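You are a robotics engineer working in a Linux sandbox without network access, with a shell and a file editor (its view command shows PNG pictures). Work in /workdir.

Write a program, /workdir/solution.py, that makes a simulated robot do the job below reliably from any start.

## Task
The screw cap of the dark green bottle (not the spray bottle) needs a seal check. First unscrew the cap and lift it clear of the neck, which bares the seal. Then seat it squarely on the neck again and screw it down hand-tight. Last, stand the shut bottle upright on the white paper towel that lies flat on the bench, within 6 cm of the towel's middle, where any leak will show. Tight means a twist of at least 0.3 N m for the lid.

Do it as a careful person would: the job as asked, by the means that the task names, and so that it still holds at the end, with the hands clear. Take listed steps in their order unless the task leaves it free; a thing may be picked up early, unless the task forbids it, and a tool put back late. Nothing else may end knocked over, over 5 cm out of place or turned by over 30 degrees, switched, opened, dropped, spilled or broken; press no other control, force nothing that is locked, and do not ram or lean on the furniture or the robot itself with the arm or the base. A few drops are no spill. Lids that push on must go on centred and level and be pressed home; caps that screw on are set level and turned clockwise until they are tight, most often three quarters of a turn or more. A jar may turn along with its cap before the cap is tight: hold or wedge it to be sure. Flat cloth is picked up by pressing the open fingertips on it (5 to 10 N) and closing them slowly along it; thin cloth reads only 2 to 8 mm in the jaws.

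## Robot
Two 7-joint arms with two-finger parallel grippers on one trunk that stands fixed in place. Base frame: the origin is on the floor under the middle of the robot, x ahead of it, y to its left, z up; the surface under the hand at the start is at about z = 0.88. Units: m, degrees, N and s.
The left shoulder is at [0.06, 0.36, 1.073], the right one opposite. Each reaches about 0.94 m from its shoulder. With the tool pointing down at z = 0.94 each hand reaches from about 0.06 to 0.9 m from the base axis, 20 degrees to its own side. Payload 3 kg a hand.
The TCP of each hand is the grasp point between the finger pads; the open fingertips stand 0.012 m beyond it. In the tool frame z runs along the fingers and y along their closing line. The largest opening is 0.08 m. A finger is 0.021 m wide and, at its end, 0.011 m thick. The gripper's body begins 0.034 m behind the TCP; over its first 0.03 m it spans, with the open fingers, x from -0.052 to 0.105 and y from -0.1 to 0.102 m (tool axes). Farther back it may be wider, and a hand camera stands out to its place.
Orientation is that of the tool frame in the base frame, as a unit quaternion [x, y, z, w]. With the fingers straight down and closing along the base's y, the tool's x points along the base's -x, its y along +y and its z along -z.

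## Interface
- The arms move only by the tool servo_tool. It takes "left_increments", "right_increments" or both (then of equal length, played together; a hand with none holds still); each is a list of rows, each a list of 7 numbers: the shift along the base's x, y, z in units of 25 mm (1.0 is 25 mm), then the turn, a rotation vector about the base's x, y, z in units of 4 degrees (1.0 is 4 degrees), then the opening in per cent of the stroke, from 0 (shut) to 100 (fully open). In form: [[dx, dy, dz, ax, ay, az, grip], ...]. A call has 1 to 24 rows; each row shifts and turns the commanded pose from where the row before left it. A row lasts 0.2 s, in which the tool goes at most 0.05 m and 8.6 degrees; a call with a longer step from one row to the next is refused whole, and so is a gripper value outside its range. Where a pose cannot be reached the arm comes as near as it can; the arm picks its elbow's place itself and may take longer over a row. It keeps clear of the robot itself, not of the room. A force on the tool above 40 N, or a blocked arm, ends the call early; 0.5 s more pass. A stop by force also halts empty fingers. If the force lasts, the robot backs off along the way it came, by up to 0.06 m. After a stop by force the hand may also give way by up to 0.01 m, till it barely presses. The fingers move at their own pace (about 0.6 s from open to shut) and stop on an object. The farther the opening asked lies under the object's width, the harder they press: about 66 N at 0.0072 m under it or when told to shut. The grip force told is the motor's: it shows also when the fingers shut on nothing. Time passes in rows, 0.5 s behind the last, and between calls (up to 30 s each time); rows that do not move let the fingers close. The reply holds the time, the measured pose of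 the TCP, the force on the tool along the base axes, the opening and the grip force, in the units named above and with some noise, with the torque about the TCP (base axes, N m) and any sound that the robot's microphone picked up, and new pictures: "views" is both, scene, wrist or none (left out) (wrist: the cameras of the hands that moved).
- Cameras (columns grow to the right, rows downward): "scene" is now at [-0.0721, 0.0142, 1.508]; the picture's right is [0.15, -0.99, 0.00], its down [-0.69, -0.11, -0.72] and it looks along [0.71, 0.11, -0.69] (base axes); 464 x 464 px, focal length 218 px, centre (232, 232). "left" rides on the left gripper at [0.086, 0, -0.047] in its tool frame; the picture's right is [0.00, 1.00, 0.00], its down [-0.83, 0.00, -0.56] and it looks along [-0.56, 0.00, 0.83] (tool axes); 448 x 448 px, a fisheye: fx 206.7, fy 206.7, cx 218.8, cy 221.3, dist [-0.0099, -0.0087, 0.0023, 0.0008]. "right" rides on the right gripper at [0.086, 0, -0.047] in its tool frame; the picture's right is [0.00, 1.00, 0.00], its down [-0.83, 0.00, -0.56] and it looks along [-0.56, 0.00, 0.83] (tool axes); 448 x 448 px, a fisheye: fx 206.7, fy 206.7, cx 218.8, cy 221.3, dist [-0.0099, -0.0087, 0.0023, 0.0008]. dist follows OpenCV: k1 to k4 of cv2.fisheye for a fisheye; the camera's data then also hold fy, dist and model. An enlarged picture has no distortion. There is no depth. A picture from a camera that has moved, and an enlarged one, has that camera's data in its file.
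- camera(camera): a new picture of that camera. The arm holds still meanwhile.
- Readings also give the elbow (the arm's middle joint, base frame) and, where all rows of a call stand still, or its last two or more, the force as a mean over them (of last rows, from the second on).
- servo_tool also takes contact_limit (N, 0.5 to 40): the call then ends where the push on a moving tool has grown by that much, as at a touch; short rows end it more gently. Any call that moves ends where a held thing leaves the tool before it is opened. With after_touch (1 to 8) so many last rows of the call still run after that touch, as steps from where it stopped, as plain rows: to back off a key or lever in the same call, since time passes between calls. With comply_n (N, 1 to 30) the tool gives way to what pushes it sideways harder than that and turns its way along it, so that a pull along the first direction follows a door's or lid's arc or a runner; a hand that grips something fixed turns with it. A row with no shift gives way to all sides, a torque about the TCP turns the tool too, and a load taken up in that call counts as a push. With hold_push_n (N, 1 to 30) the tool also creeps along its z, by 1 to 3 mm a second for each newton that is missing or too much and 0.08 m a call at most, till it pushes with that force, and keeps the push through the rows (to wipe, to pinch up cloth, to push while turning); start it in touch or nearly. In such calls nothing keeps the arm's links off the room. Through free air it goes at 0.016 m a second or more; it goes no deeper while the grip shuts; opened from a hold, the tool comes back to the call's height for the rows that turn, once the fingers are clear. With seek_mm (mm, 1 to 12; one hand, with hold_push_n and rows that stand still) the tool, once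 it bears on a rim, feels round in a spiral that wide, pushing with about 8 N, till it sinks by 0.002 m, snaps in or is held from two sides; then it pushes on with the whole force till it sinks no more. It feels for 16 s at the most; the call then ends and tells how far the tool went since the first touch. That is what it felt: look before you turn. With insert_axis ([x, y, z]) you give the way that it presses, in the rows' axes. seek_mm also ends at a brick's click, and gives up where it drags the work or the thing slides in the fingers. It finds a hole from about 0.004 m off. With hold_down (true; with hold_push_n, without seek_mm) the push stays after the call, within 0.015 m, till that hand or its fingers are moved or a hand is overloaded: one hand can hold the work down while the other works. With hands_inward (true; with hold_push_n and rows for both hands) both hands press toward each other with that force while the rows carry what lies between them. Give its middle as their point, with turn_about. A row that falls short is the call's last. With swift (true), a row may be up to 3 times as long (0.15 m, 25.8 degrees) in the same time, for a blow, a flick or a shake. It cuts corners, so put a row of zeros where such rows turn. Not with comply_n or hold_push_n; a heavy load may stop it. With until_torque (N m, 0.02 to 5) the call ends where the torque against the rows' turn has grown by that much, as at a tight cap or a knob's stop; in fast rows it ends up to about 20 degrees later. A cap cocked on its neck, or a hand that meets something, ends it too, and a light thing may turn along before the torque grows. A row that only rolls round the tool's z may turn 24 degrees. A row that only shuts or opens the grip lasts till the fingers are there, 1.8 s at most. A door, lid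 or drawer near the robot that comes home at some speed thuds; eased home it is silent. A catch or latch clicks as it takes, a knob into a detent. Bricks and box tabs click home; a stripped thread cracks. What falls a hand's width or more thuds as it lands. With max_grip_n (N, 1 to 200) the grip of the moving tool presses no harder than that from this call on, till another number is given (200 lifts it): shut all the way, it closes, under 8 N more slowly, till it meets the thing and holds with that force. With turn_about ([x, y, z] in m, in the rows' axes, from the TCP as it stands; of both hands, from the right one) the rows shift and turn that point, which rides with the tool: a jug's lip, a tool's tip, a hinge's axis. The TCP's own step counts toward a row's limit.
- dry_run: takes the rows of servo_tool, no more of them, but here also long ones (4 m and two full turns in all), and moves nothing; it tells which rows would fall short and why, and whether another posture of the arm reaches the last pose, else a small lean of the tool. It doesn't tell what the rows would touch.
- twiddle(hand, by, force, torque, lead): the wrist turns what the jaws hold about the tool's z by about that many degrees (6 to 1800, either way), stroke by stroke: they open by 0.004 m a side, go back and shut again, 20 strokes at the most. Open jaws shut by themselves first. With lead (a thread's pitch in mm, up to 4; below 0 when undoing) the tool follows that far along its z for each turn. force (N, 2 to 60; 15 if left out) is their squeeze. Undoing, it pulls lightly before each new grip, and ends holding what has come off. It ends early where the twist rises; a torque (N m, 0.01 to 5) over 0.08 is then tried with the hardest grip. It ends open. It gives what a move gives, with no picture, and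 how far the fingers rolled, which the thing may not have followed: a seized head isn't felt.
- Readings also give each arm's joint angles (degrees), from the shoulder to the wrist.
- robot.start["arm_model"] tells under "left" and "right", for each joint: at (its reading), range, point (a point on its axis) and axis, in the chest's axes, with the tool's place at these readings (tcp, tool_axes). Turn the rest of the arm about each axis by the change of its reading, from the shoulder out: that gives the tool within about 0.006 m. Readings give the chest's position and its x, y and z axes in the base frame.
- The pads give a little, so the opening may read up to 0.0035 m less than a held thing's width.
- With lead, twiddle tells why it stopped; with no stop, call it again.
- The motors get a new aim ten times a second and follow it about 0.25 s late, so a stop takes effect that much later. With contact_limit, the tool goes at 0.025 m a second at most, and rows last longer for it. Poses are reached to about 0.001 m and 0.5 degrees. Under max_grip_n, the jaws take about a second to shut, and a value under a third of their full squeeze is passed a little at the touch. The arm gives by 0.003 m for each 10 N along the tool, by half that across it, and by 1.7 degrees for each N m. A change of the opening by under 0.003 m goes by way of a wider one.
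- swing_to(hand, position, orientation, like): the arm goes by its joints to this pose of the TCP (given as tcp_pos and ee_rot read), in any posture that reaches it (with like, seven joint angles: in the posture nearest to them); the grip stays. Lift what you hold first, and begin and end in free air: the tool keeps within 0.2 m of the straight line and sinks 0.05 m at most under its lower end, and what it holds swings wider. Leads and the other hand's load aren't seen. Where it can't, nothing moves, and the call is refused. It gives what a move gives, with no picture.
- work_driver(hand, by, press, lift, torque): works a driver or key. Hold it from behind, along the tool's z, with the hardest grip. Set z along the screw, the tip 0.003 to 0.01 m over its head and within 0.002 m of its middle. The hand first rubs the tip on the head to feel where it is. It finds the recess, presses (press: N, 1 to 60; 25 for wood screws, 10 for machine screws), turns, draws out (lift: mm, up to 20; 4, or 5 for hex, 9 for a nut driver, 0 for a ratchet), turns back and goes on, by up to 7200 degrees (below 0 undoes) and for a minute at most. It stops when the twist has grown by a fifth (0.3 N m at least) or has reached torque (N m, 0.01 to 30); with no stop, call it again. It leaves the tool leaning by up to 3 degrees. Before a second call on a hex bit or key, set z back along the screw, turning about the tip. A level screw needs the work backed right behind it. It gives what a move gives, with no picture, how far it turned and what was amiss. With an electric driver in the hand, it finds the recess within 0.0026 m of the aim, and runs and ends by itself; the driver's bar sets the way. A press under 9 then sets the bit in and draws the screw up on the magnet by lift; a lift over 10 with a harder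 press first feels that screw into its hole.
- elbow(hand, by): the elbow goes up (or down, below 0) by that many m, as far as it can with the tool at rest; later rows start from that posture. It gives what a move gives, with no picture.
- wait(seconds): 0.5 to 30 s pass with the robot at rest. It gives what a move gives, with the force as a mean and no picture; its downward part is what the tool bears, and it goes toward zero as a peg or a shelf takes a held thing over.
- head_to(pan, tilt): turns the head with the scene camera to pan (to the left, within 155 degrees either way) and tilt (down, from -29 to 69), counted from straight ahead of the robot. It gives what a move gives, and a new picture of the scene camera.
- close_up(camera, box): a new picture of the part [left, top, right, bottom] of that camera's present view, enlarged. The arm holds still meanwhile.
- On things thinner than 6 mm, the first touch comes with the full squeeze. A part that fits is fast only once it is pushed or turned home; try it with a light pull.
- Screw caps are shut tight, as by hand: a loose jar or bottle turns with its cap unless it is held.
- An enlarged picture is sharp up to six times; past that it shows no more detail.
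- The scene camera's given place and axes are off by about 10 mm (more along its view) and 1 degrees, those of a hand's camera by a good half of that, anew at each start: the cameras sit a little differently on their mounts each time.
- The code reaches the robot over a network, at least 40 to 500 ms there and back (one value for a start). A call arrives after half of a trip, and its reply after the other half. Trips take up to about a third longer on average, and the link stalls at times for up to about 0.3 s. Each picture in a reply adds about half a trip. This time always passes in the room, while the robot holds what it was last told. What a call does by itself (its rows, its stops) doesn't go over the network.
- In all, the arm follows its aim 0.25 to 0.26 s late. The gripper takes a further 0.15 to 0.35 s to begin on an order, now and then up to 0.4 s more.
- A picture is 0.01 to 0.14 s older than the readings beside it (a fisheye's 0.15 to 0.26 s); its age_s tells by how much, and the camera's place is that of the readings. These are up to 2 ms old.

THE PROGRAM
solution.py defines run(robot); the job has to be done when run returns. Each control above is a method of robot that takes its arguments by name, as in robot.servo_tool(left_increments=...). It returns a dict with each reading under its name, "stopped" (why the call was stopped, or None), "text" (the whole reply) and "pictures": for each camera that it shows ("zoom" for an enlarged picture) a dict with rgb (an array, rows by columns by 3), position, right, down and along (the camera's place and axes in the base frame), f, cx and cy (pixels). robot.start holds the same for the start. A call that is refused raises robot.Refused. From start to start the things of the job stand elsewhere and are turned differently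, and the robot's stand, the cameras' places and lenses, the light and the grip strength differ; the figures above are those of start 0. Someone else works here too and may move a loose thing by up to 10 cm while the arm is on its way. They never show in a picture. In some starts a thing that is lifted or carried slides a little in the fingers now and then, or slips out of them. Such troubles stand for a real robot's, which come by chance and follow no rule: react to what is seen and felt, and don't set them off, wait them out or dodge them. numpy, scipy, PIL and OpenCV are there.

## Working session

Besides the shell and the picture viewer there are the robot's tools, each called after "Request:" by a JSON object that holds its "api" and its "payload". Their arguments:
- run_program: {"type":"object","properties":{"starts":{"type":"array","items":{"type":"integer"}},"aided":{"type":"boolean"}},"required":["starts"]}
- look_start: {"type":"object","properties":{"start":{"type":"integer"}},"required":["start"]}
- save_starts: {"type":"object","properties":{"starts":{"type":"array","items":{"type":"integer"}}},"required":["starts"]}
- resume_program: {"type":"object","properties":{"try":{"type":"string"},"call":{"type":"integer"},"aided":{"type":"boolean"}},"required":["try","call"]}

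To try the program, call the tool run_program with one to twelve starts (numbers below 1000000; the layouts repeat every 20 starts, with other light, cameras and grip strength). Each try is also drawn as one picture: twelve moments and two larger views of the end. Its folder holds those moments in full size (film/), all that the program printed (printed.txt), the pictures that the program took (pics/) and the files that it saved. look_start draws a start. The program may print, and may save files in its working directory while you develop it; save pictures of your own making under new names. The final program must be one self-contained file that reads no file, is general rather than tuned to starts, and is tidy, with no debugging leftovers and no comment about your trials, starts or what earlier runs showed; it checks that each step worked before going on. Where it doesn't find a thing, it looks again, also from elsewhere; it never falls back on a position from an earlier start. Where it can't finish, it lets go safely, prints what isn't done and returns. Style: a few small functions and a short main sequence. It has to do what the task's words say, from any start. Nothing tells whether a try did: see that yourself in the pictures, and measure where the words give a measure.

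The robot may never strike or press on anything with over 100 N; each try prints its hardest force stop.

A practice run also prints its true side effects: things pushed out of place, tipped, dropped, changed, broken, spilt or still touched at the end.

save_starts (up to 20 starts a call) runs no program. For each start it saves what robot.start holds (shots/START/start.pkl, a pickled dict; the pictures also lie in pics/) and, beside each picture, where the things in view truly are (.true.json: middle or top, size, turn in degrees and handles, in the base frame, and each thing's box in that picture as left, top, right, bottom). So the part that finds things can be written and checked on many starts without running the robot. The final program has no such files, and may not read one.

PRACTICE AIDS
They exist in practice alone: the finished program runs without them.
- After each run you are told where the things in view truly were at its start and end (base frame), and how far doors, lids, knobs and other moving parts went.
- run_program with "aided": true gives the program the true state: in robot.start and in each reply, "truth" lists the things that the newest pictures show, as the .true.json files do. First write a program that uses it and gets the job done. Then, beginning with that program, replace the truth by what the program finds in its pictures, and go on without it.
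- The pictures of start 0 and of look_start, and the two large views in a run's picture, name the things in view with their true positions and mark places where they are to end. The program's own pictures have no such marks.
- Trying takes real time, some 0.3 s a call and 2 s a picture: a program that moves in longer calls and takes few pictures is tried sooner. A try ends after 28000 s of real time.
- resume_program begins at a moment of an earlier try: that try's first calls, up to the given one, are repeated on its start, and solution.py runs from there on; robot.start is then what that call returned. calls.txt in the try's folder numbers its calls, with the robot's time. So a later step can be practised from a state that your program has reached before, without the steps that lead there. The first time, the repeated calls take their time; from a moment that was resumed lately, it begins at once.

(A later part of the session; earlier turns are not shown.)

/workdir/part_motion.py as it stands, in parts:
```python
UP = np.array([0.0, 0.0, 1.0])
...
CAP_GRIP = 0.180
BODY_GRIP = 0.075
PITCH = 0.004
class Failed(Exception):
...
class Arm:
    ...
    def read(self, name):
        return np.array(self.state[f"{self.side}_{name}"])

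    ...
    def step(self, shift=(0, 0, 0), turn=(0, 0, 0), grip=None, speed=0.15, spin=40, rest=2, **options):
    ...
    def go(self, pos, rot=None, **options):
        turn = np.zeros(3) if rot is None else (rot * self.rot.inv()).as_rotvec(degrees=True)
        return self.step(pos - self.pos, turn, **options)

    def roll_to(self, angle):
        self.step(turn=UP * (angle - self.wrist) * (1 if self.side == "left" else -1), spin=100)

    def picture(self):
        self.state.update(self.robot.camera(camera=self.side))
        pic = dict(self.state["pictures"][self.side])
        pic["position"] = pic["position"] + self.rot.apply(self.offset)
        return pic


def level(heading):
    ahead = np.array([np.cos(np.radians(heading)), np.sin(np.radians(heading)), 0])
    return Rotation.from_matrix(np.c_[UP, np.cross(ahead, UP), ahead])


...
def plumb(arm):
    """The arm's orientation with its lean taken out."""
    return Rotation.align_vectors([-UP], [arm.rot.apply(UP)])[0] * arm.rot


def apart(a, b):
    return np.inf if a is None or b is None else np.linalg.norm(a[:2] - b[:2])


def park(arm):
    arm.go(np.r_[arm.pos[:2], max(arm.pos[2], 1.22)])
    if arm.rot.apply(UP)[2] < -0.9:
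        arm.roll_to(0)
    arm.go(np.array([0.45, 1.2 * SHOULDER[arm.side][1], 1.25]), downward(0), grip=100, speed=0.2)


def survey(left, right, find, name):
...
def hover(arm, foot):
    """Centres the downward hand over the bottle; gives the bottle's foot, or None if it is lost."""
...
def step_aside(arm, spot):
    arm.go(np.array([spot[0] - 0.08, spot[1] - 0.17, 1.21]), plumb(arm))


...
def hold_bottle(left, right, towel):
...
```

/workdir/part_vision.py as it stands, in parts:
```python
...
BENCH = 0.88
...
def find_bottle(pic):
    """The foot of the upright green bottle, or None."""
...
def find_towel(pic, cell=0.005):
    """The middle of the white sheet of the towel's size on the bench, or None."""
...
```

```bash
cd /workdir; ./lg $(ls runs | tail -1) 0 100 | sed -E 's/p\[[^ ]* [^ ]* /z[/; s/F\[[^ ]* [^ ]* /F[/; s/T\[[^ ]* [^ ]* /T[/'; cat > t1.py <<'EOF'

def run(robot):
    state = dict(robot.start)
    left, right = Arm(robot, state, "left"), Arm(robot, state, "right")
    right.grip = left.grip = 0
    right.step(rest=5, hold_push_n=5, seek_mm=4, views="wrist")
    right.step(rest=3)
    right.step(UP*0.02); right.step([0.003,0,0]); right.step(-UP*0.025, contact_limit=3, views="wrist")
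    right.step(rest=5, hold_push_n=5, seek_mm=6, views="wrist")
    right.step(rest=3)
    right.step(UP*0.02); right.step([0.0,0.005,0]); right.step(-UP*0.025, contact_limit=3, views="wrist")
    right.step(rest=5, hold_push_n=5, seek_mm=8, views="wrist")
    right.step(rest=3)
    right.step(grip=55); right.picture()
    right.step(grip=0); right.picture()
    right.step(turn=-UP*180, spin=40, hold_push_n=5)
    right.step(turn=-UP*60, spin=40, hold_push_n=5)
    right.step(turn=-UP*20, spin=40, hold_push_n=5)
    right.step(turn=-UP*10, spin=40, hold_push_n=5, views="wrist")
EOF
cat part_vision.py part_motion.py t1.py part_dev.py > solution.py
```

```text
#1 98s R z[1060.4] F[0.8] T[0.26] o28.5/54 w56 
#2 99s R z[1060.3] F[0.5] T[0.33] o28.5/54 w59 
#3 101s R z[1060.3] F[-0.9] T[0.35] o28.5/54 w62 
#4 103s R z[1060.2] F[0.1] T[0.45] o28.5/54 w65 
#5 104s R z[1060.3] F[-0.7] T[0.55] o28.5/54 w68 
#6 106s R z[1060.3] F[0.6] T[0.55] o28.5/54 w71 
#7 108s R z[1060.1] F[2.5] T[0.55] o28.5/54 w74 
#8 110s R z[1060.2] F[0.7] T[0.92] o28.5/54 w77 
#9 111s R z[1060.2] F[0.2] T[1.01] o28.4/54 w80 
#10 113s R z[1060.2] F[-0.5] T[1.11] o28.4/54 w82 
#11 115s R z[1060.2] F[-0.2] T[-0.04] o44.4/0 w83 
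#12 117s R z[1060.1] F[-1.0] T[0.03] o28.2/53 w83 
#13 118s R z[1060.1] F[0.4] T[-0.50] o28.3/54 w82 
#14 120s R z[1060.1] F[0.3] T[-0.57] o28.2/54 w80 
#15 121s R z[1060.1] F[0.3] T[-0.53] o28.2/54 w78 
#16 123s R z[1060.2] F[1.2] T[-0.55] o28.2/54 w76 
#17 124s R z[1060.2] F[0.4] T[-0.52] o28.2/54 w74 
#18 126s R z[1060.2] F[-0.8] T[-0.46] o28.2/54 w72 
#19 128s R z[1060.2] F[0.3] T[0.47] o28.2/54 w76 
#20 129s R z[1060.1] F[2.2] T[0.52] o28.2/54 w82 
#21 131s R z[1060.4] F[0.7] T[1.36] o28.2/53 w86 
#22 133s R z[1060.4] F[-0.3] T[1.13] o28.6/54 w92 
#23 134s R z[1060.4] F[2.7] T[0.96] o28.4/54 w99 
#24 136s R z[1060.4] F[0.4] T[1.03] o28.2/54 w104 
#25 138s R z[1060.4] F[2.4] T[1.32] o28.2/54 w110 
#26 140s R z[1060.2] F[0.3] T[1.14] o28.7/54 w116 
#27 141s R z[1060.2] F[0.4] T[-0.01] o43.8/0 w118 
#28 143s R z[1060.4] F[0.2] T[0.02] o43.8/0 w2 
#29 145s R z[1060.5] F[0.8] T[-0.03] o28.5/54 w2 
#30 147s R z[1060.5] F[-0.6] T[1.14] o28.5/54 w6 
#31 148s R z[1060.4] F[-0.4] T[1.19] o28.6/54 w12 
#32 150s R z[1060.4] F[-1.2] T[1.14] o28.6/54 w18 
#33 152s R z[1060.4] F[0.8] T[0.96] o28.4/54 w24 
#34 154s R z[1060.5] F[0.4] T[1.07] o28.3/54 w30 
#35 155s R z[1060.5] F[-0.3] T[1.38] o28.3/54 w35 
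```

Request:
{"api": "resume_program", "payload": {"try": "008_start4", "call": 70, "aided": true}}

```text
start 4: the program ran to its end; ended at 214 s after 21 calls; force stops 0; side effects: cleaner bottle is still touched; cleaner bottle/cap is still touched; picture: runs/010_start4/film.png
truly, at the start (base frame, m): green cleaner bottle middle [0.411, 0.218, 0.971], turned -134.0 degrees; paper towel middle [0.702, 0.089, 0.886]; lid middle [0.411, 0.218, 1.058], turned -134.0 degrees; hand brush middle [0.6, -0.25, 0.919], turned 88.0 degrees; cork sanding block middle [0.64, 0.47, 0.893], turned 75.0 degrees; clamp jaw middle [0.472, 0.824, 1.02], turned to -0.3 degrees (shut -25.0, open 20.0); felt buffing pad middle [0.63, 0.34, 0.902], turned 0.0 degrees; steel joint pin middle [0.72, 0.551, 0.926], turned 0.0 degrees; steel joint pin middle [0.72, 0.577, 0.926], turned 0.0 degrees; spring clamp middle [0.472, 0.824, 0.995], turned -73.0 degrees; clamp jaw middle [0.556, 0.828, 1.012], turned to -0.9 degrees (shut -23.0, open 20.0); brass joint pin middle [0.72, 0.603, 0.926], turned 0.0 degrees
truly, at the end (base frame, m): green cleaner bottle middle [0.41, 0.151, 0.972], turned -135.0 degrees; paper towel middle [0.702, 0.089, 0.886]; lid middle [0.41, 0.151, 1.059], turned -99.0 degrees; felt buffing pad middle [0.63, 0.34, 0.902], turned 0.0 degrees; wax tin lid middle [0.74, 0.24, 0.905], turned 0.0 degrees; tin of cue wax middle [0.74, 0.24, 0.892], turned 0.0 degrees; cork sanding block middle [0.64, 0.47, 0.893], turned 75.0 degrees; hand brush middle [0.6, -0.25, 0.919], turned 88.0 degrees
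truly, parts that move: clamp jaw turns from -25 (shut) to 20 (open) degrees: -0.3 at the start, -0.3 to -0.3 on the way, -0.3 at the end; clamp jaw turns from -23 (shut) to 20 (open) degrees: -0.9 at the start, -0.9 to -0.9 on the way, -0.9 at the end; kitchen scale tare button slides from 0 (shut) to 2 (open) mm: -0 at the start, -0 to -0 on the way, -0 at the end
```

```bash
cd /workdir; ./lg $(ls runs | tail -1) 0 100 400
```

```text
#1 158s R p[410.6 151.4 1063.5] F[-0.2 -0.4 0.6] T[-0.01 -0.03 -0.01] o28.5/56 w-190 hp=5 seek_mm=4 >> the right tool went since the first touch: [0.0023, -0.0005, -0.0093] | stopped in row 6: it sank and bears again, or is held from two sides; the commanded pose is now the measured one gre[410 150 972] y-135.0 t0 lid[410 150 1062] y170.0 t0
#2 160s R p[410.6 151.4 1063.5] F[-0.2 0.3 0.5] T[-0.02 -0.05 -0.03] o28.5/56 w-190 
#3 162s R p[408.9 152.0 1083.7] F[0.3 1.0 0.3] T[-0.02 0.00 0.02] o28.5/56 w-190 
#4 163s R p[412.5 152.1 1083.6] F[-0.1 0.1 -0.5] T[0.01 0.01 0.03] o28.5/56 w-190 
#5 165s R p[412.2 151.5 1072.7] F[0.5 0.7 0.8] T[0.04 -0.01 0.00] o28.5/56 w-190 cl=3 >> stopped in row 1: touch gre[410 150 972] y-135.0 t0 lid[412 150 1071] y170.0 t0
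#6 173s R p[409.6 151.6 1063.4] F[0.7 -1.0 0.5] T[-0.03 0.03 0.00] o28.5/56 w-190 hp=5 seek_mm=6 >> the right tool went since the first touch: [-0.003, -0.0004, -0.0093] | stopped in row 6: it sank and bears again, or is held from two sides; the commanded pose is now the measured one gre[410 150 972] y-135.0 t0 lid[410 150 1062] y170.0 t0
#7 174s R p[409.7 151.4 1063.4] F[0.7 -0.4 -0.2] T[-0.02 -0.03 0.01] o28.5/56 w-190 
#8 176s R p[410.1 151.0 1083.6] F[-0.6 -0.3 -0.4] T[0.02 -0.02 0.02] o28.5/56 w-190 
#9 177s R p[410.2 156.5 1083.6] F[0.0 1.0 -0.2] T[0.00 0.00 0.04] o28.5/56 w-190 
#10 179s R p[410.3 156.6 1073.0] F[-0.1 -0.4 1.1] T[-0.07 0.00 0.02] o28.5/56 w-189 cl=3 >> stopped in row 1: touch gre[410 150 972] y-135.0 t0 lid[410 155 1071] y170.0 t0
#11 194s R p[409.3 151.6 1063.4] F[0.7 1.0 0.7] T[0.00 0.03 0.02] o28.5/57 w-189 hp=5 seek_mm=8 >> the right tool went since the first touch: [-0.0011, -0.0053, -0.0094] | stopped in row 6: it sank and bears again, or is held from two sides; the commanded pose is now the measured one gre[409 150 972] y-135.0 t0 lid[409 150 1062] y171.0 t0
#12 196s R p[409.4 151.6 1063.4] F[-0.2 -0.6 0.2] T[-0.02 0.00 0.01] o28.5/56 w-189 
#13 198s R p[409.4 151.6 1063.4] F[0.9 -0.3 -0.6] T[-0.02 0.02 0.00] o43.6/0 w-189 
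#14 cam right gre[409 150 972] y-135.0 t0 lid[409 150 1062] y171.0 t0
#15 200s R p[409.4 151.6 1063.5] F[0.1 0.6 0.9] T[0.00 -0.01 0.01] o28.6/56 w-189 
#16 cam right gre[409 150 972] y-135.0 t0 lid[409 150 1062] y170.0 t0
#17 206s R p[409.5 150.5 1061.4] F[-1.8 -3.9 5.2] T[-0.18 -0.01 -0.01] o28.6/56 w-17 hp=5
#18 207s R p[409.6 150.5 1061.4] F[-1.7 -3.9 4.8] T[-0.16 -0.02 0.00] o28.6/56 w-17 hp=5
#19 210s R p[408.8 150.6 1060.6] F[-2.5 -2.1 5.1] T[-0.13 0.04 0.04] o28.6/56 w42 hp=5
#20 212s R p[408.4 150.9 1060.4] F[-2.9 -4.0 3.4] T[-0.16 0.06 0.37] o28.6/56 w61 hp=5
#21 214s R p[408.7 151.1 1060.4] F[-3.6 -2.2 4.0] T[-0.20 0.03 0.56] o28.6/56 w71 hp=5 gre[410 151 972] y-135.0 t0 lid[410 151 1059] y-99.0 t0
```

```bash
cd /workdir; python3 - <<'EOF'
s=open('part_motion.py').read()
head=s[:s.index('def run(robot)')]
body='''def grip_cap(arm, cap, angle):
    """Shuts the fingers on the cap with the wrist wound to this angle."""
    arm.step(grip=55, rest=0)
    arm.roll_to(angle)
    arm.go(cap, plumb(arm))
    arm.step(grip=0)
    if not 0.025 < arm.read("opening") < 0.033:
        raise Failed("the cap is not between the fingers")


def unscrew(left, right):
    right.roll_to(105)
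    foot = hover(right, left.pos); print("over", foot)
    if apart(foot, left.pos) > 0.01:
        raise Failed("the cap is not where the hand holds the bottle")
    cap = np.r_[foot[:2], BENCH + CAP_GRIP]
    right.go(cap + UP * 0.03, plumb(right), grip=60)
    if right.go(cap, plumb(right), contact_limit=6):
        raise Failed("something is in the way of the cap")
    for _ in range(4):
        grip_cap(right, cap, 105)
        right.step(UP * PITCH * 30 / 360, UP * 30, spin=25, rest=0)
        right.step(UP * PITCH * 275 / 360, UP * 275, spin=70, views="wrist")
        if not right.step(UP * 0.012, contact_limit=8, views="wrist"):
            return cap
    raise Failed("the cap does not come off")


def screw_down(right, cap):
    turned = 0
    for _ in range(3):
        grip_cap(right, cap + UP * 0.002, -200)
        while right.wrist < 85:
            if right.step(turn=-UP * min(95 - right.wrist, 150), spin=40, rest=0, hold_push_n=4, until_torque=0.2):
                while right.wrist < 112 and right.read("ft_torque")[2] < 0.5:
                    right.step(turn=-UP * 4, spin=10, rest=3)
                break
        turned += right.wrist + 200
        if right.read("ft_torque")[2] >= 0.5:
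            print("turned", turned)
            return True


def run(robot):
    state = dict(robot.start)
    left, right = Arm(robot, state, "left"), Arm(robot, state, "right")
    park(left)
    towel = survey(left, right, find_towel, "towel"); print("towel", towel)
    hold_bottle(left, right, towel)
    cap = unscrew(left, right)
    neck = right.pos
    right.step(UP * 0.035, speed=0.05, views="wrist")
    right.go(neck, speed=0.05, views="wrist")
    if right.read("opening") < 0.02:
        left.picture(); robot.camera(camera="scene")
        return
    right.step(-UP * 0.018, contact_limit=3)
    right.step(rest=5, hold_push_n=5, seek_mm=7, views="wrist")
    cap[:2] = right.pos[:2]
    screw_down(right, cap)
    right.step(grip=55)
    right.step(UP * 0.08)
    print("over", find_bottle(right.picture()))
    right.roll_to(0)
    step_aside(right, towel)
    towel = find_towel(right.picture()); print("towel", towel)
    left.step(grip=100)
    left.step(UP * 0.028, speed=0.05)
    left.step(grip=0)
    left.step(UP * 0.03, speed=0.05, views="wrist")
    left.go(towel + UP * (BODY_GRIP + 0.058), level(-55), speed=0.1, views="wrist")
    right.picture()
    left.step(-UP * 0.04, contact_limit=4)
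    left.step(grip=100)
    left.step(-0.07 * left.rot.apply(UP), speed=0.06)
    left.step(UP * 0.17)
    pic = right.picture()
    print("end", find_bottle(pic), find_towel(pic), find_bottle(left.picture()))
'''
open('part_motion.py','w').write(head+body)
EOF
cat part_vision.py part_motion.py part_dev.py > solution.py
```

```text
(no output)
```

Request:
{"api": "run_program", "payload": {"starts": [5,6,7,8,9,10,11,12,13,14], "aided": true}}

```text
start 5: the program ran to its end; ended at 163 s after 73 calls; force stops 0; side effects: none; picture: runs/011_start5/film.png
truly, at the start (base frame, m): green cleaner bottle middle [0.486, -0.074, 0.971], turned 78.0 degrees; paper towel middle [0.752, 0.039, 0.886]; lid middle [0.486, -0.074, 1.058], turned 77.0 degrees; felt buffing pad middle [0.68, 0.29, 0.902], turned 0.0 degrees; hand brush middle [0.65, -0.3, 0.919], turned 88.0 degrees; cork sanding block middle [0.69, 0.42, 0.893], turned 75.0 degrees; wax tin lid middle [0.79, 0.19, 0.905], turned 0.0 degrees; tin of cue wax middle [0.79, 0.19, 0.892], turned 0.0 degrees
truly, at the end (base frame, m): green cleaner bottle middle [0.755, 0.042, 0.972], turned 107.0 degrees; paper towel middle [0.752, 0.038, 0.885]; lid middle [0.755, 0.042, 1.059], turned 148.0 degrees; wax tin lid middle [0.79, 0.19, 0.905], turned 0.0 degrees; tin of cue wax middle [0.79, 0.19, 0.892], turned 0.0 degrees; hand brush middle [0.65, -0.3, 0.919], turned 88.0 degrees; mixing cup middle [0.91, 0.06, 0.905], turned 0.0 degrees; felt buffing pad middle [0.68, 0.29, 0.902], turned 0.0 degrees; kitchen scale tare button middle [0.764, -0.205, 0.899], slid to -0.0 (shut 0.0, open 0.002); hardener pump middle [1.028, 0.192, 1.043], slid to -0.0 (shut 0.0, open 0.018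); mixing cup middle [0.98, 0.05, 0.905], turned 0.0 degrees; kitchen scale middle [0.85, -0.15, 0.889], turned -90.0 degrees; mixing cup middle [0.82, 0.37, 0.905], turned 0.0 degrees; resin pump middle [1.028, 0.318, 1.043], slid to -0.0 (shut 0.0, open 0.018); isopropyl alcohol bottle trigger middle [1.102, 0.03, 1.06], turned to -0.0 degrees (shut 0.0, open 20.0); epoxy hardener bottle middle [1.05, 0.192, 0.946], turned 90.0 degrees
truly, parts that move: clamp jaw turns from -25 (shut) to 20 (open) degrees: -0.3 at the start, -0.3 to -0.3 on the way, -0.3 at the end; clamp jaw turns from -23 (shut) to 20 (open) degrees: -0.9 at the start, -0.9 to -0.9 on the way, -0.9 at the end; kitchen scale tare button slides from 0 (shut) to 2 (open) mm: -0 at the start, -0 to -0 on the way, -0 at the end; hardener pump slides from 0 (shut) to 18 (open) mm: -0 at the start, -0 to -0 on the way, -0 at the end; isopropyl alcohol bottle trigger turns from 0 (shut) to 20 (open) degrees: -0 at the start, -0 to -0 on the way, -0 at the end; resin pump slides from 0 (shut) to 18 (open) mm: -0 at the start, -0 to -0 on the way, -0 at the end

start 6: the program ran to its end; ended at 156 s after 70 calls; force stops 0; side effects: none; picture: runs/011_start6/film.png
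truly, at the start (base frame, m): green cleaner bottle middle [0.481, 0.02, 0.971], turned -35.0 degrees; paper towel middle [0.752, 0.089, 0.886]; lid middle [0.481, 0.02, 1.058], turned -35.0 degrees; hand brush middle [0.65, -0.25, 0.919], turned 88.0 degrees; felt buffing pad middle [0.68, 0.34, 0.902], turned 0.0 degrees; cork sanding block middle [0.69, 0.47, 0.893], turned 75.0 degrees; pliers middle [0.787, -0.342, 0.888], turned 70.0 degrees; wax tin lid middle [0.79, 0.24, 0.905], turned 0.0 degrees
truly, at the end (base frame, m): green cleaner bottle middle [0.753, 0.094, 0.972], turned -12.0 degrees; paper towel middle [0.752, 0.089, 0.885]; lid middle [0.753, 0.094, 1.059], turned 30.0 degrees; wax tin lid middle [0.79, 0.24, 0.905], turned 0.0 degrees; tin of cue wax middle [0.79, 0.24, 0.892], turned 0.0 degrees; hand brush middle [0.65, -0.25, 0.919], turned 88.0 degrees; felt buffing pad middle [0.68, 0.34, 0.902], turned 0.0 degrees; mixing cup middle [0.91, 0.11, 0.905], turned 0.0 degrees; kitchen scale tare button middle [0.764, -0.155, 0.899], slid to -0.0 (shut 0.0, open 0.002); hardener pump middle [1.028, 0.242, 1.043], slid to -0.0 (shut 0.0, open 0.018); kitchen scale middle [0.85, -0.1, 0.889], turned -90.0 degrees; mixing cup middle [0.98, 0.1, 0.905], turned 0.0 degrees; mixing cup middle [0.82, 0.42, 0.905], turned 0.0 degrees; resin pump middle [1.028, 0.368, 1.043], slid to -0.0 (shut 0.0, open 0.018); isopropyl alcohol bottle trigger middle [1.102, 0.08, 1.06], turned to -0.0 degrees (shut 0.0, open 20.0); cork sanding block middle [0.69, 0.47, 0.893], turned 75.0 degrees
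truly, parts that move: kitchen scale tare button slides from 0 (shut) to 2 (open) mm: -0 at the start, -0 to -0 on the way, -0 at the end; hardener pump slides from 0 (shut) to 18 (open) mm: -0 at the start, -0 to -0 on the way, -0 at the end; isopropyl alcohol bottle trigger turns from 0 (shut) to 20 (open) degrees: -0 at the start, -0 to -0 on the way, -0 at the end; resin pump slides from 0 (shut) to 18 (open) mm: -0 at the start, -0 to -0 on the way, -0 at the end

start 7: the program ran to its end; ended at 144 s after 71 calls; force stops 0; side effects: none; picture: runs/011_start7/film.png
truly, at the start (base frame, m): green cleaner bottle middle [0.548, -0.171, 0.971], turned 154.0 degrees; paper towel middle [0.752, 0.039, 0.886]; lid middle [0.548, -0.171, 1.058], turned 153.0 degrees; hand brush middle [0.65, -0.3, 0.919], turned 88.0 degrees; wax tin lid middle [0.79, 0.19, 0.905], turned 0.0 degrees; felt buffing pad middle [0.68, 0.29, 0.902], turned 0.0 degrees; kitchen scale tare button middle [0.764, -0.205, 0.899], slid to -0.0 (shut 0.0, open 0.002); tin of cue wax middle [0.79, 0.19, 0.892], turned 0.0 degrees; pliers middle [0.787, -0.392, 0.888], turned 70.0 degrees; mixing cup middle [0.91, 0.06, 0.905], turned 0.0 degrees; kitchen scale middle [0.85, -0.15, 0.889], turned -90.0 degrees
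truly, at the end (base frame, m): green cleaner bottle middle [0.753, 0.04, 0.972], turned 171.0 degrees; paper towel middle [0.752, 0.038, 0.885]; lid middle [0.753, 0.04, 1.059], turned -151.0 degrees; wax tin lid middle [0.79, 0.19, 0.905], turned 0.0 degrees; tin of cue wax middle [0.79, 0.19, 0.892], turned 0.0 degrees; hand brush middle [0.65, -0.3, 0.919], turned 88.0 degrees; mixing cup middle [0.91, 0.06, 0.905], turned 0.0 degrees; felt buffing pad middle [0.68, 0.29, 0.902], turned 0.0 degrees; kitchen scale tare button middle [0.764, -0.205, 0.899], slid to -0.0 (shut 0.0, open 0.002); hardener pump middle [1.028, 0.192, 1.043], slid to -0.0 (shut 0.0, open 0.018); kitchen scale middle [0.85, -0.15, 0.889], turned -90.0 degrees; mixing cup middle [0.98, 0.05, 0.905], turned 0.0 degrees; mixing cup middle [0.82, 0.37, 0.905], turned 0.0 degrees; resin pump middle [1.028, 0.318, 1.043], slid to -0.0 (shut 0.0, open 0.018); isopropyl alcohol bottle trigger middle [1.102, 0.03, 1.06], turned to -0.0 degrees (shut 0.0, open 20.0); epoxy hardener bottle middle [1.05, 0.192, 0.946], turned 90.0 degrees
truly, parts that move: kitchen scale tare button slides from 0 (shut) to 2 (open) mm: -0 at the start, -0 to -0 on the way, -0 at the end; clamp jaw turns from -25 (shut) to 20 (open) degrees: -0.3 at the start, -0.3 to -0.3 on the way, -0.3 at the end; clamp jaw turns from -23 (shut) to 20 (open) degrees: -0.9 at the start, -0.9 to -0.9 on the way, -0.9 at the end; isopropyl alcohol bottle trigger turns from 0 (shut) to 20 (open) degrees: -0 at the start, -0 to -0 on the way, -0 at the end; resin pump slides from 0 (shut) to 18 (open) mm: -0 at the start, -0 to -0 on the way, -0 at the end; hardener pump slides from 0 (shut) to 18 (open) mm: -0 at the start, -0 to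 -0 on the way, -0 at the end

start 8: the program ran to its end; ended at 156 s after 72 calls; force stops 0; side effects: none; picture: runs/011_start8/film.png
truly, at the start (base frame, m): green cleaner bottle middle [0.419, 0.019, 0.971], turned -55.0 degrees; paper towel middle [0.752, 0.039, 0.886]; lid middle [0.419, 0.019, 1.058], turned -55.0 degrees; hand brush middle [0.65, -0.3, 0.919], turned 88.0 degrees; felt buffing pad middle [0.68, 0.29, 0.902], turned 0.0 degrees; wax tin lid middle [0.79, 0.19, 0.905], turned 0.0 degrees; cork sanding block middle [0.69, 0.42, 0.893], turned 75.0 degrees; tin of cue wax middle [0.79, 0.19, 0.892], turned 0.0 degrees
truly, at the end (base frame, m): green cleaner bottle middle [0.747, 0.036, 0.972], turned -33.0 degrees; paper towel middle [0.752, 0.038, 0.885]; lid middle [0.747, 0.036, 1.059], turned 9.0 degrees; wax tin lid middle [0.79, 0.19, 0.905], turned 0.0 degrees; tin of cue wax middle [0.79, 0.19, 0.892], turned 0.0 degrees; hand brush middle [0.65, -0.3, 0.919], turned 88.0 degrees; mixing cup middle [0.91, 0.06, 0.905], turned 0.0 degrees; felt buffing pad middle [0.68, 0.29, 0.902], turned 0.0 degrees; kitchen scale tare button middle [0.764, -0.205, 0.899], slid to -0.0 (shut 0.0, open 0.002); hardener pump middle [1.028, 0.192, 1.043], slid to -0.0 (shut 0.0, open 0.018); kitchen scale middle [0.85, -0.15, 0.889], turned -90.0 degrees; mixing cup middle [0.98, 0.05, 0.905], turned 0.0 degrees; mixing cup middle [0.82, 0.37, 0.905], turned 0.0 degrees; resin pump middle [1.028, 0.318, 1.043], slid to -0.0 (shut 0.0, open 0.018); isopropyl alcohol bottle trigger middle [1.102, 0.03, 1.06], turned to -0.0 degrees (shut 0.0, open 20.0); epoxy hardener bottle middle [1.05, 0.192, 0.946], turned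 90.0 degrees
truly, parts that move: clamp jaw turns from -25 (shut) to 20 (open) degrees: -0.3 at the start, -0.3 to -0.3 on the way, -0.3 at the end; clamp jaw turns from -23 (shut) to 20 (open) degrees: -0.9 at the start, -0.9 to -0.9 on the way, -0.9 at the end; kitchen scale tare button slides from 0 (shut) to 2 (open) mm: -0 at the start, -0 to -0 on the way, -0 at the end; hardener pump slides from 0 (shut) to 18 (open) mm: -0 at the start, -0 to -0 on the way, -0 at the end; isopropyl alcohol bottle trigger turns from 0 (shut) to 20 (open) degrees: -0 at the start, -0 to -0 on the way, -0 at the end; resin pump slides from 0 (shut) to 18 (open) mm: -0 at the start, -0 to -0 on the way, -0 at the end

start 9: the program ran to its end; ended at 149 s after 72 calls; force stops 0; side effects: none; picture: runs/011_start9/film.png
truly, at the start (base frame, m): green cleaner bottle middle [0.568, -0.128, 0.971], turned 47.0 degrees; paper towel middle [0.752, 0.039, 0.886]; lid middle [0.568, -0.128, 1.058], turned 47.0 degrees; hand brush middle [0.65, -0.3, 0.919], turned 88.0 degrees; felt buffing pad middle [0.68, 0.29, 0.902], turned 0.0 degrees; wax tin lid middle [0.79, 0.19, 0.905], turned 0.0 degrees
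truly, at the end (base frame, m): green cleaner bottle middle [0.752, 0.042, 0.972], turned 68.0 degrees; paper towel middle [0.752, 0.039, 0.885]; lid middle [0.752, 0.042, 1.059], turned 109.0 degrees; wax tin lid middle [0.79, 0.19, 0.905], turned 0.0 degrees; tin of cue wax middle [0.79, 0.19, 0.892], turned 0.0 degrees; hand brush middle [0.65, -0.3, 0.919], turned 88.0 degrees; felt buffing pad middle [0.68, 0.29, 0.902], turned 0.0 degrees; mixing cup middle [0.91, 0.06, 0.905], turned 0.0 degrees; kitchen scale tare button middle [0.764, -0.205, 0.899], slid to -0.0 (shut 0.0, open 0.002); hardener pump middle [1.028, 0.192, 1.043], slid to -0.0 (shut 0.0, open 0.018); kitchen scale middle [0.85, -0.15, 0.889], turned -90.0 degrees; mixing cup middle [0.98, 0.05, 0.905], turned 0.0 degrees; mixing cup middle [0.82, 0.37, 0.905], turned 0.0 degrees; resin pump middle [1.028, 0.318, 1.043], slid to -0.0 (shut 0.0, open 0.018); isopropyl alcohol bottle trigger middle [1.102, 0.03, 1.06], turned to -0.0 degrees (shut 0.0, open 20.0); cork sanding block middle [0.69, 0.42, 0.893], turned 75.0 degrees
truly, parts that move: clamp jaw turns from -25 (shut) to 20 (open) degrees: -0.3 at the start, -0.3 to -0.3 on the way, -0.3 at the end; clamp jaw turns from -23 (shut) to 20 (open) degrees: -0.9 at the start, -0.9 to -0.9 on the way, -0.9 at the end; kitchen scale tare button slides from 0 (shut) to 2 (open) mm: -0 at the start, -0 to -0 on the way, -0 at the end; hardener pump slides from 0 (shut) to 18 (open) mm: -0 at the start, -0 to -0 on the way, -0 at the end; isopropyl alcohol bottle trigger turns from 0 (shut) to 20 (open) degrees: -0 at the start, -0 to -0 on the way, -0 at the end; resin pump slides from 0 (shut) to 18 (open) mm: -0 at the start, -0 to -0 on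 the way, -0 at the end

start 10: the program ran to its end; ended at 164 s after 72 calls; force stops 0; side effects: none; picture: runs/011_start10/film.png
truly, at the start (base frame, m): green cleaner bottle middle [0.475, -0.16, 0.971], turned -176.0 degrees; paper towel middle [0.752, 0.089, 0.886]; lid middle [0.475, -0.16, 1.058], turned -176.0 degrees; hand brush middle [0.65, -0.25, 0.919], turned 88.0 degrees; felt buffing pad middle [0.68, 0.34, 0.902], turned 0.0 degrees; wax tin lid middle [0.79, 0.24, 0.905], turned 0.0 degrees; tin of cue wax middle [0.79, 0.24, 0.892], turned 0.0 degrees; pliers middle [0.787, -0.342, 0.888], turned 70.0 degrees
truly, at the end (base frame, m): green cleaner bottle middle [0.758, 0.092, 0.972], turned -150.0 degrees; paper towel middle [0.752, 0.089, 0.885]; lid middle [0.758, 0.092, 1.059], turned -110.0 degrees; wax tin lid middle [0.79, 0.24, 0.905], turned 0.0 degrees; tin of cue wax middle [0.79, 0.24, 0.892], turned 0.0 degrees; hand brush middle [0.65, -0.25, 0.919], turned 88.0 degrees; mixing cup middle [0.91, 0.11, 0.905], turned 0.0 degrees; felt buffing pad middle [0.68, 0.34, 0.902], turned 0.0 degrees; kitchen scale tare button middle [0.764, -0.155, 0.899], slid to -0.0 (shut 0.0, open 0.002); hardener pump middle [1.028, 0.242, 1.043], slid to -0.0 (shut 0.0, open 0.018); mixing cup middle [0.98, 0.1, 0.905], turned 0.0 degrees; kitchen scale middle [0.85, -0.1, 0.889], turned -90.0 degrees; mixing cup middle [0.82, 0.42, 0.905], turned 0.0 degrees; resin pump middle [1.028, 0.368, 1.043], slid to -0.0 (shut 0.0, open 0.018); isopropyl alcohol bottle trigger middle [1.102, 0.08, 1.06], turned to -0.0 degrees (shut 0.0, open 20.0); epoxy hardener bottle middle [1.05, 0.242, 0.946], turned 90.0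 degrees
truly, parts that move: kitchen scale tare button slides from 0 (shut) to 2 (open) mm: -0 at the start, -0 to -0 on the way, -0 at the end; hardener pump slides from 0 (shut) to 18 (open) mm: -0 at the start, -0 to -0 on the way, -0 at the end; isopropyl alcohol bottle trigger turns from 0 (shut) to 20 (open) degrees: -0 at the start, -0 to -0 on the way, -0 at the end; resin pump slides from 0 (shut) to 18 (open) mm: -0 at the start, -0 to -0 on the way, -0 at the end

start 11: the program ran to its end; ended at 156 s after 72 calls; force stops 0; side effects: none; picture: runs/011_start11/film.png
truly, at the start (base frame, m): green cleaner bottle middle [0.582, -0.021, 0.971], turned -14.0 degrees; paper towel middle [0.802, -0.011, 0.886]; lid middle [0.582, -0.021, 1.058], turned -14.0 degrees; hand brush middle [0.7, -0.35, 0.919], turned 88.0 degrees
truly, at the end (base frame, m): green cleaner bottle middle [0.8, -0.015, 0.972], turned -5.0 degrees; paper towel middle [0.802, -0.011, 0.885]; lid middle [0.8, -0.015, 1.059], turned 36.0 degrees; wax tin lid middle [0.84, 0.14, 0.905], turned 0.0 degrees; tin of cue wax middle [0.84, 0.14, 0.892], turned 0.0 degrees; hand brush middle [0.7, -0.35, 0.919], turned 88.0 degrees; mixing cup middle [0.96, 0.01, 0.905], turned 0.0 degrees; kitchen scale tare button middle [0.814, -0.255, 0.899], slid to -0.0 (shut 0.0, open 0.002); felt buffing pad middle [0.73, 0.24, 0.902], turned 0.0 degrees; kitchen scale middle [0.9, -0.2, 0.889], turned -90.0 degrees; hardener pump middle [1.078, 0.142, 1.043], slid to -0.0 (shut 0.0, open 0.018); mixing cup middle [1.03, 0.0, 0.905], turned 0.0 degrees; mixing cup middle [0.87, 0.32, 0.905], turned 0.0 degrees; resin pump middle [1.078, 0.268, 1.043], slid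 to -0.0 (shut 0.0, open 0.018); isopropyl alcohol bottle trigger middle [1.152, -0.02, 1.06], turned to -0.0 degrees (shut 0.0, open 20.0); epoxy hardener bottle middle [1.1, 0.142, 0.946], turned 90.0 degrees
truly, parts that move: clamp jaw turns from -25 (shut) to 20 (open) degrees: -0.3 at the start, -0.3 to -0.3 on the way, -0.3 at the end; three-wing lock knob turns from 0 (shut) to 120 (open) degrees: 0 at the start, 0 to 0 on the way, 0 at the end; clamp jaw turns from -23 (shut) to 20 (open) degrees: -0.9 at the start, -0.9 to -0.9 on the way, -0.9 at the end; kitchen scale tare button slides from 0 (shut) to 2 (open) mm: -0 at the start, -0 to -0 on the way, -0 at the end; isopropyl alcohol bottle trigger turns from 0 (shut) to 20 (open) degrees: -0 at the start, -0 to -0 on the way, -0 at the end; hardener pump slides from 0 (shut) to 18 (open) mm: -0 at the start, -0 to -0 on the way, -0 at the end; resin pump slides from 0 (shut) to 18 (open) mm: -0 at the start, -0 to -0 on the way, -0 at the end

start 12: the program ran to its end; ended at 155 s after 72 calls; force stops 0; side effects: none; picture: runs/011_start12/film.png
truly, at the start (base frame, m): green cleaner bottle middle [0.564, -0.139, 0.971], turned -29.0 degrees; paper towel middle [0.752, -0.011, 0.886]; lid middle [0.564, -0.139, 1.058], turned -29.0 degrees; felt buffing pad middle [0.68, 0.24, 0.902], turned 0.0 degrees; hand brush middle [0.65, -0.35, 0.919], turned 88.0 degrees; wax tin lid middle [0.79, 0.14, 0.905], turned 0.0 degrees; cork sanding block middle [0.69, 0.37, 0.893], turned 75.0 degrees; tin of cue wax middle [0.79, 0.14, 0.892], turned 0.0 degrees; mixing cup middle [0.82, 0.32, 0.905], turned 0.0 degrees; steel joint pin middle [0.77, 0.451, 0.926], turned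 0.0 degrees; steel joint pin middle [0.77, 0.477, 0.926], turned 0.0 degrees
truly, at the end (base frame, m): green cleaner bottle middle [0.757, -0.011, 0.972], turned -10.0 degrees; paper towel middle [0.752, -0.011, 0.885]; lid middle [0.757, -0.011, 1.059], turned 29.0 degrees; wax tin lid middle [0.79, 0.14, 0.905], turned 0.0 degrees; tin of cue wax middle [0.79, 0.14, 0.892], turned 0.0 degrees; hand brush middle [0.65, -0.35, 0.919], turned 88.0 degrees; kitchen scale tare button middle [0.764, -0.255, 0.899], slid to -0.0 (shut 0.0, open 0.002); mixing cup middle [0.91, 0.01, 0.905], turned 0.0 degrees; felt buffing pad middle [0.68, 0.24, 0.902], turned 0.0 degrees; hardener pump middle [1.028, 0.142, 1.043], slid to -0.0 (shut 0.0, open 0.018); kitchen scale middle [0.85, -0.2, 0.889], turned -90.0 degrees; mixing cup middle [0.98, 0.0, 0.905], turned 0.0 degrees; mixing cup middle [0.82, 0.32, 0.905], turned 0.0 degrees; isopropyl alcohol bottle trigger middle [1.102, -0.02, 1.06], turned to -0.0 degrees (shut 0.0, open 20.0); paper towel roll sheet middle [1.082, 0.18, 1.303]; epoxy hardener bottle middle [1.05, 0.142, 0.946], turned 90.0 degrees
truly, parts that move: clamp jaw turns from -25 (shut) to 20 (open) degrees: -0.3 at the start, -0.3 to -0.3 on the way, -0.3 at the end; clamp jaw turns from -23 (shut) to 20 (open) degrees: -0.9 at the start, -0.9 to -0.9 on the way, -0.9 at the end; three-wing lock knob turns from 0 (shut) to 120 (open) degrees: 0 at the start, 0 to 0 on the way, 0 at the end; cross slide slides from 0 (shut) to 8 (open) mm: -0 at the start, -0 to -0 on the way, -0 at the end; carriage thumbscrew turns from 0 (shut) to 120 (open) degrees: 0 at the start, 0 to 0 on the way, 0 at the end; kitchen scale tare button slides from 0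 (shut) to 2 (open) mm: -0 at the start, -0 to -0 on the way, -0 at the end; hardener pump slides from 0 (shut) to 18 (open) mm: -0 at the start, -0 to -0 on the way, -0 at the end; isopropyl alcohol bottle trigger turns from 0 (shut) to 20 (open) degrees: -0 at the start, -0 to -0 on the way, -0 at the end

start 13: the program crashed; ended at 103 s after 62 calls; force stops 0; side effects: none; picture: runs/011_start13/film.png
truly, at the start (base frame, m): green cleaner bottle middle [0.614, -0.279, 0.971], turned 1.0 degrees; paper towel middle [0.802, -0.011, 0.886]; lid middle [0.614, -0.279, 1.058], turned 0.0 degrees; felt buffing pad middle [0.73, 0.24, 0.902], turned 0.0 degrees; wax tin lid middle [0.84, 0.14, 0.905], turned 0.0 degrees; hand brush middle [0.7, -0.35, 0.919], turned 88.0 degrees; tin of cue wax middle [0.84, 0.14, 0.892], turned 0.0 degrees
truly, at the end (base frame, m): green cleaner bottle middle [0.614, -0.279, 0.971], turned 1.0 degrees; paper towel middle [0.802, -0.011, 0.886]; lid middle [0.614, -0.279, 1.058], turned 0.0 degrees; clamp jaw middle [0.572, 0.724, 1.02], turned to -0.3 degrees (shut -25.0, open 20.0); hand brush middle [0.7, -0.35, 0.919], turned 88.0 degrees; spring clamp middle [0.572, 0.724, 0.995], turned -73.0 degrees; three-wing lock knob middle [0.584, 0.804, 1.091], turned to 0.0 degrees (shut 0.0, open 120.0); clamp jaw middle [0.656, 0.728, 1.012], turned to -0.9 degrees (shut -23.0, open 20.0); spring clamp middle [0.656, 0.727, 0.992], turned -67.0 degrees
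truly, parts that move: clamp jaw turns from -23 (shut) to 20 (open) degrees: -0.9 at the start, -0.9 to -0.9 on the way, -0.9 at the end; clamp jaw turns from -25 (shut) to 20 (open) degrees: -0.3 at the start, -0.3 to -0.3 on the way, -0.3 at the end; three-wing lock knob turns from 0 (shut) to 120 (open) degrees: 0 at the start, 0 to 0 on the way, 0 at the end; clamp jaw turns from -23 (shut) to 20 (open) degrees: -0.9 at the start, -0.9 to -0.9 on the way, -0.9 at the end; kitchen scale tare button slides from 0 (shut) to 2 (open) mm: -0 at the start, -0 to -0 on the way, -0 at the end
Traceback (most recent call last):
  File "solution.py", line 404, in run
    _run(_Log(robot))
    ~~~~^^^^^^^^^^^^^
  File "solution.py", line 347, in run
    hold_bottle(left, right, towel)
    ~~~~~~~~~~~^^^^^^^^^^^^^^^^^^^^
  File "solution.py", line 296, in hold_bottle
    raise Failed("no hold on the bottle")
<run_path>.Failed: no hold on the bottle

start 14: the program crashed; ended at 124 s after 64 calls; force stops 0; side effects: none; picture: runs/011_start14/film.png
truly, at the start (base frame, m): green cleaner bottle middle [0.599, -0.073, 0.971], turned 89.0 degrees; paper towel middle [0.802, 0.039, 0.886]; lid middle [0.599, -0.073, 1.058], turned 89.0 degrees; hand brush middle [0.7, -0.3, 0.919], turned 88.0 degrees; felt buffing pad middle [0.73, 0.29, 0.902], turned 0.0 degrees; wax tin lid middle [0.84, 0.19, 0.905], turned 0.0 degrees
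truly, at the end (base frame, m): green cleaner bottle middle [0.599, -0.073, 0.971], turned 89.0 degrees; paper towel middle [0.802, 0.039, 0.886]; lid middle [0.599, -0.073, 1.058], turned 89.0 degrees; hand brush middle [0.7, -0.3, 0.919], turned 88.0 degrees; clamp jaw middle [0.572, 0.774, 1.02], turned to -0.3 degrees (shut -25.0, open 20.0); spring clamp middle [0.572, 0.774, 0.995], turned -73.0 degrees
truly, parts that move: clamp jaw turns from -25 (shut) to 20 (open) degrees: -0.3 at the start, -0.3 to -0.3 on the way, -0.3 at the end; kitchen scale tare button slides from 0 (shut) to 2 (open) mm: -0 at the start, -0 to -0 on the way, -0 at the end
Traceback (most recent call last):
  File "solution.py", line 404, in run
    _run(_Log(robot))
    ~~~~^^^^^^^^^^^^^
  File "solution.py", line 347, in run
    hold_bottle(left, right, towel)
    ~~~~~~~~~~~^^^^^^^^^^^^^^^^^^^^
  File "solution.py", line 296, in hold_bottle
    raise Failed("no hold on the bottle")
<run_path>.Failed: no hold on the bottle
```

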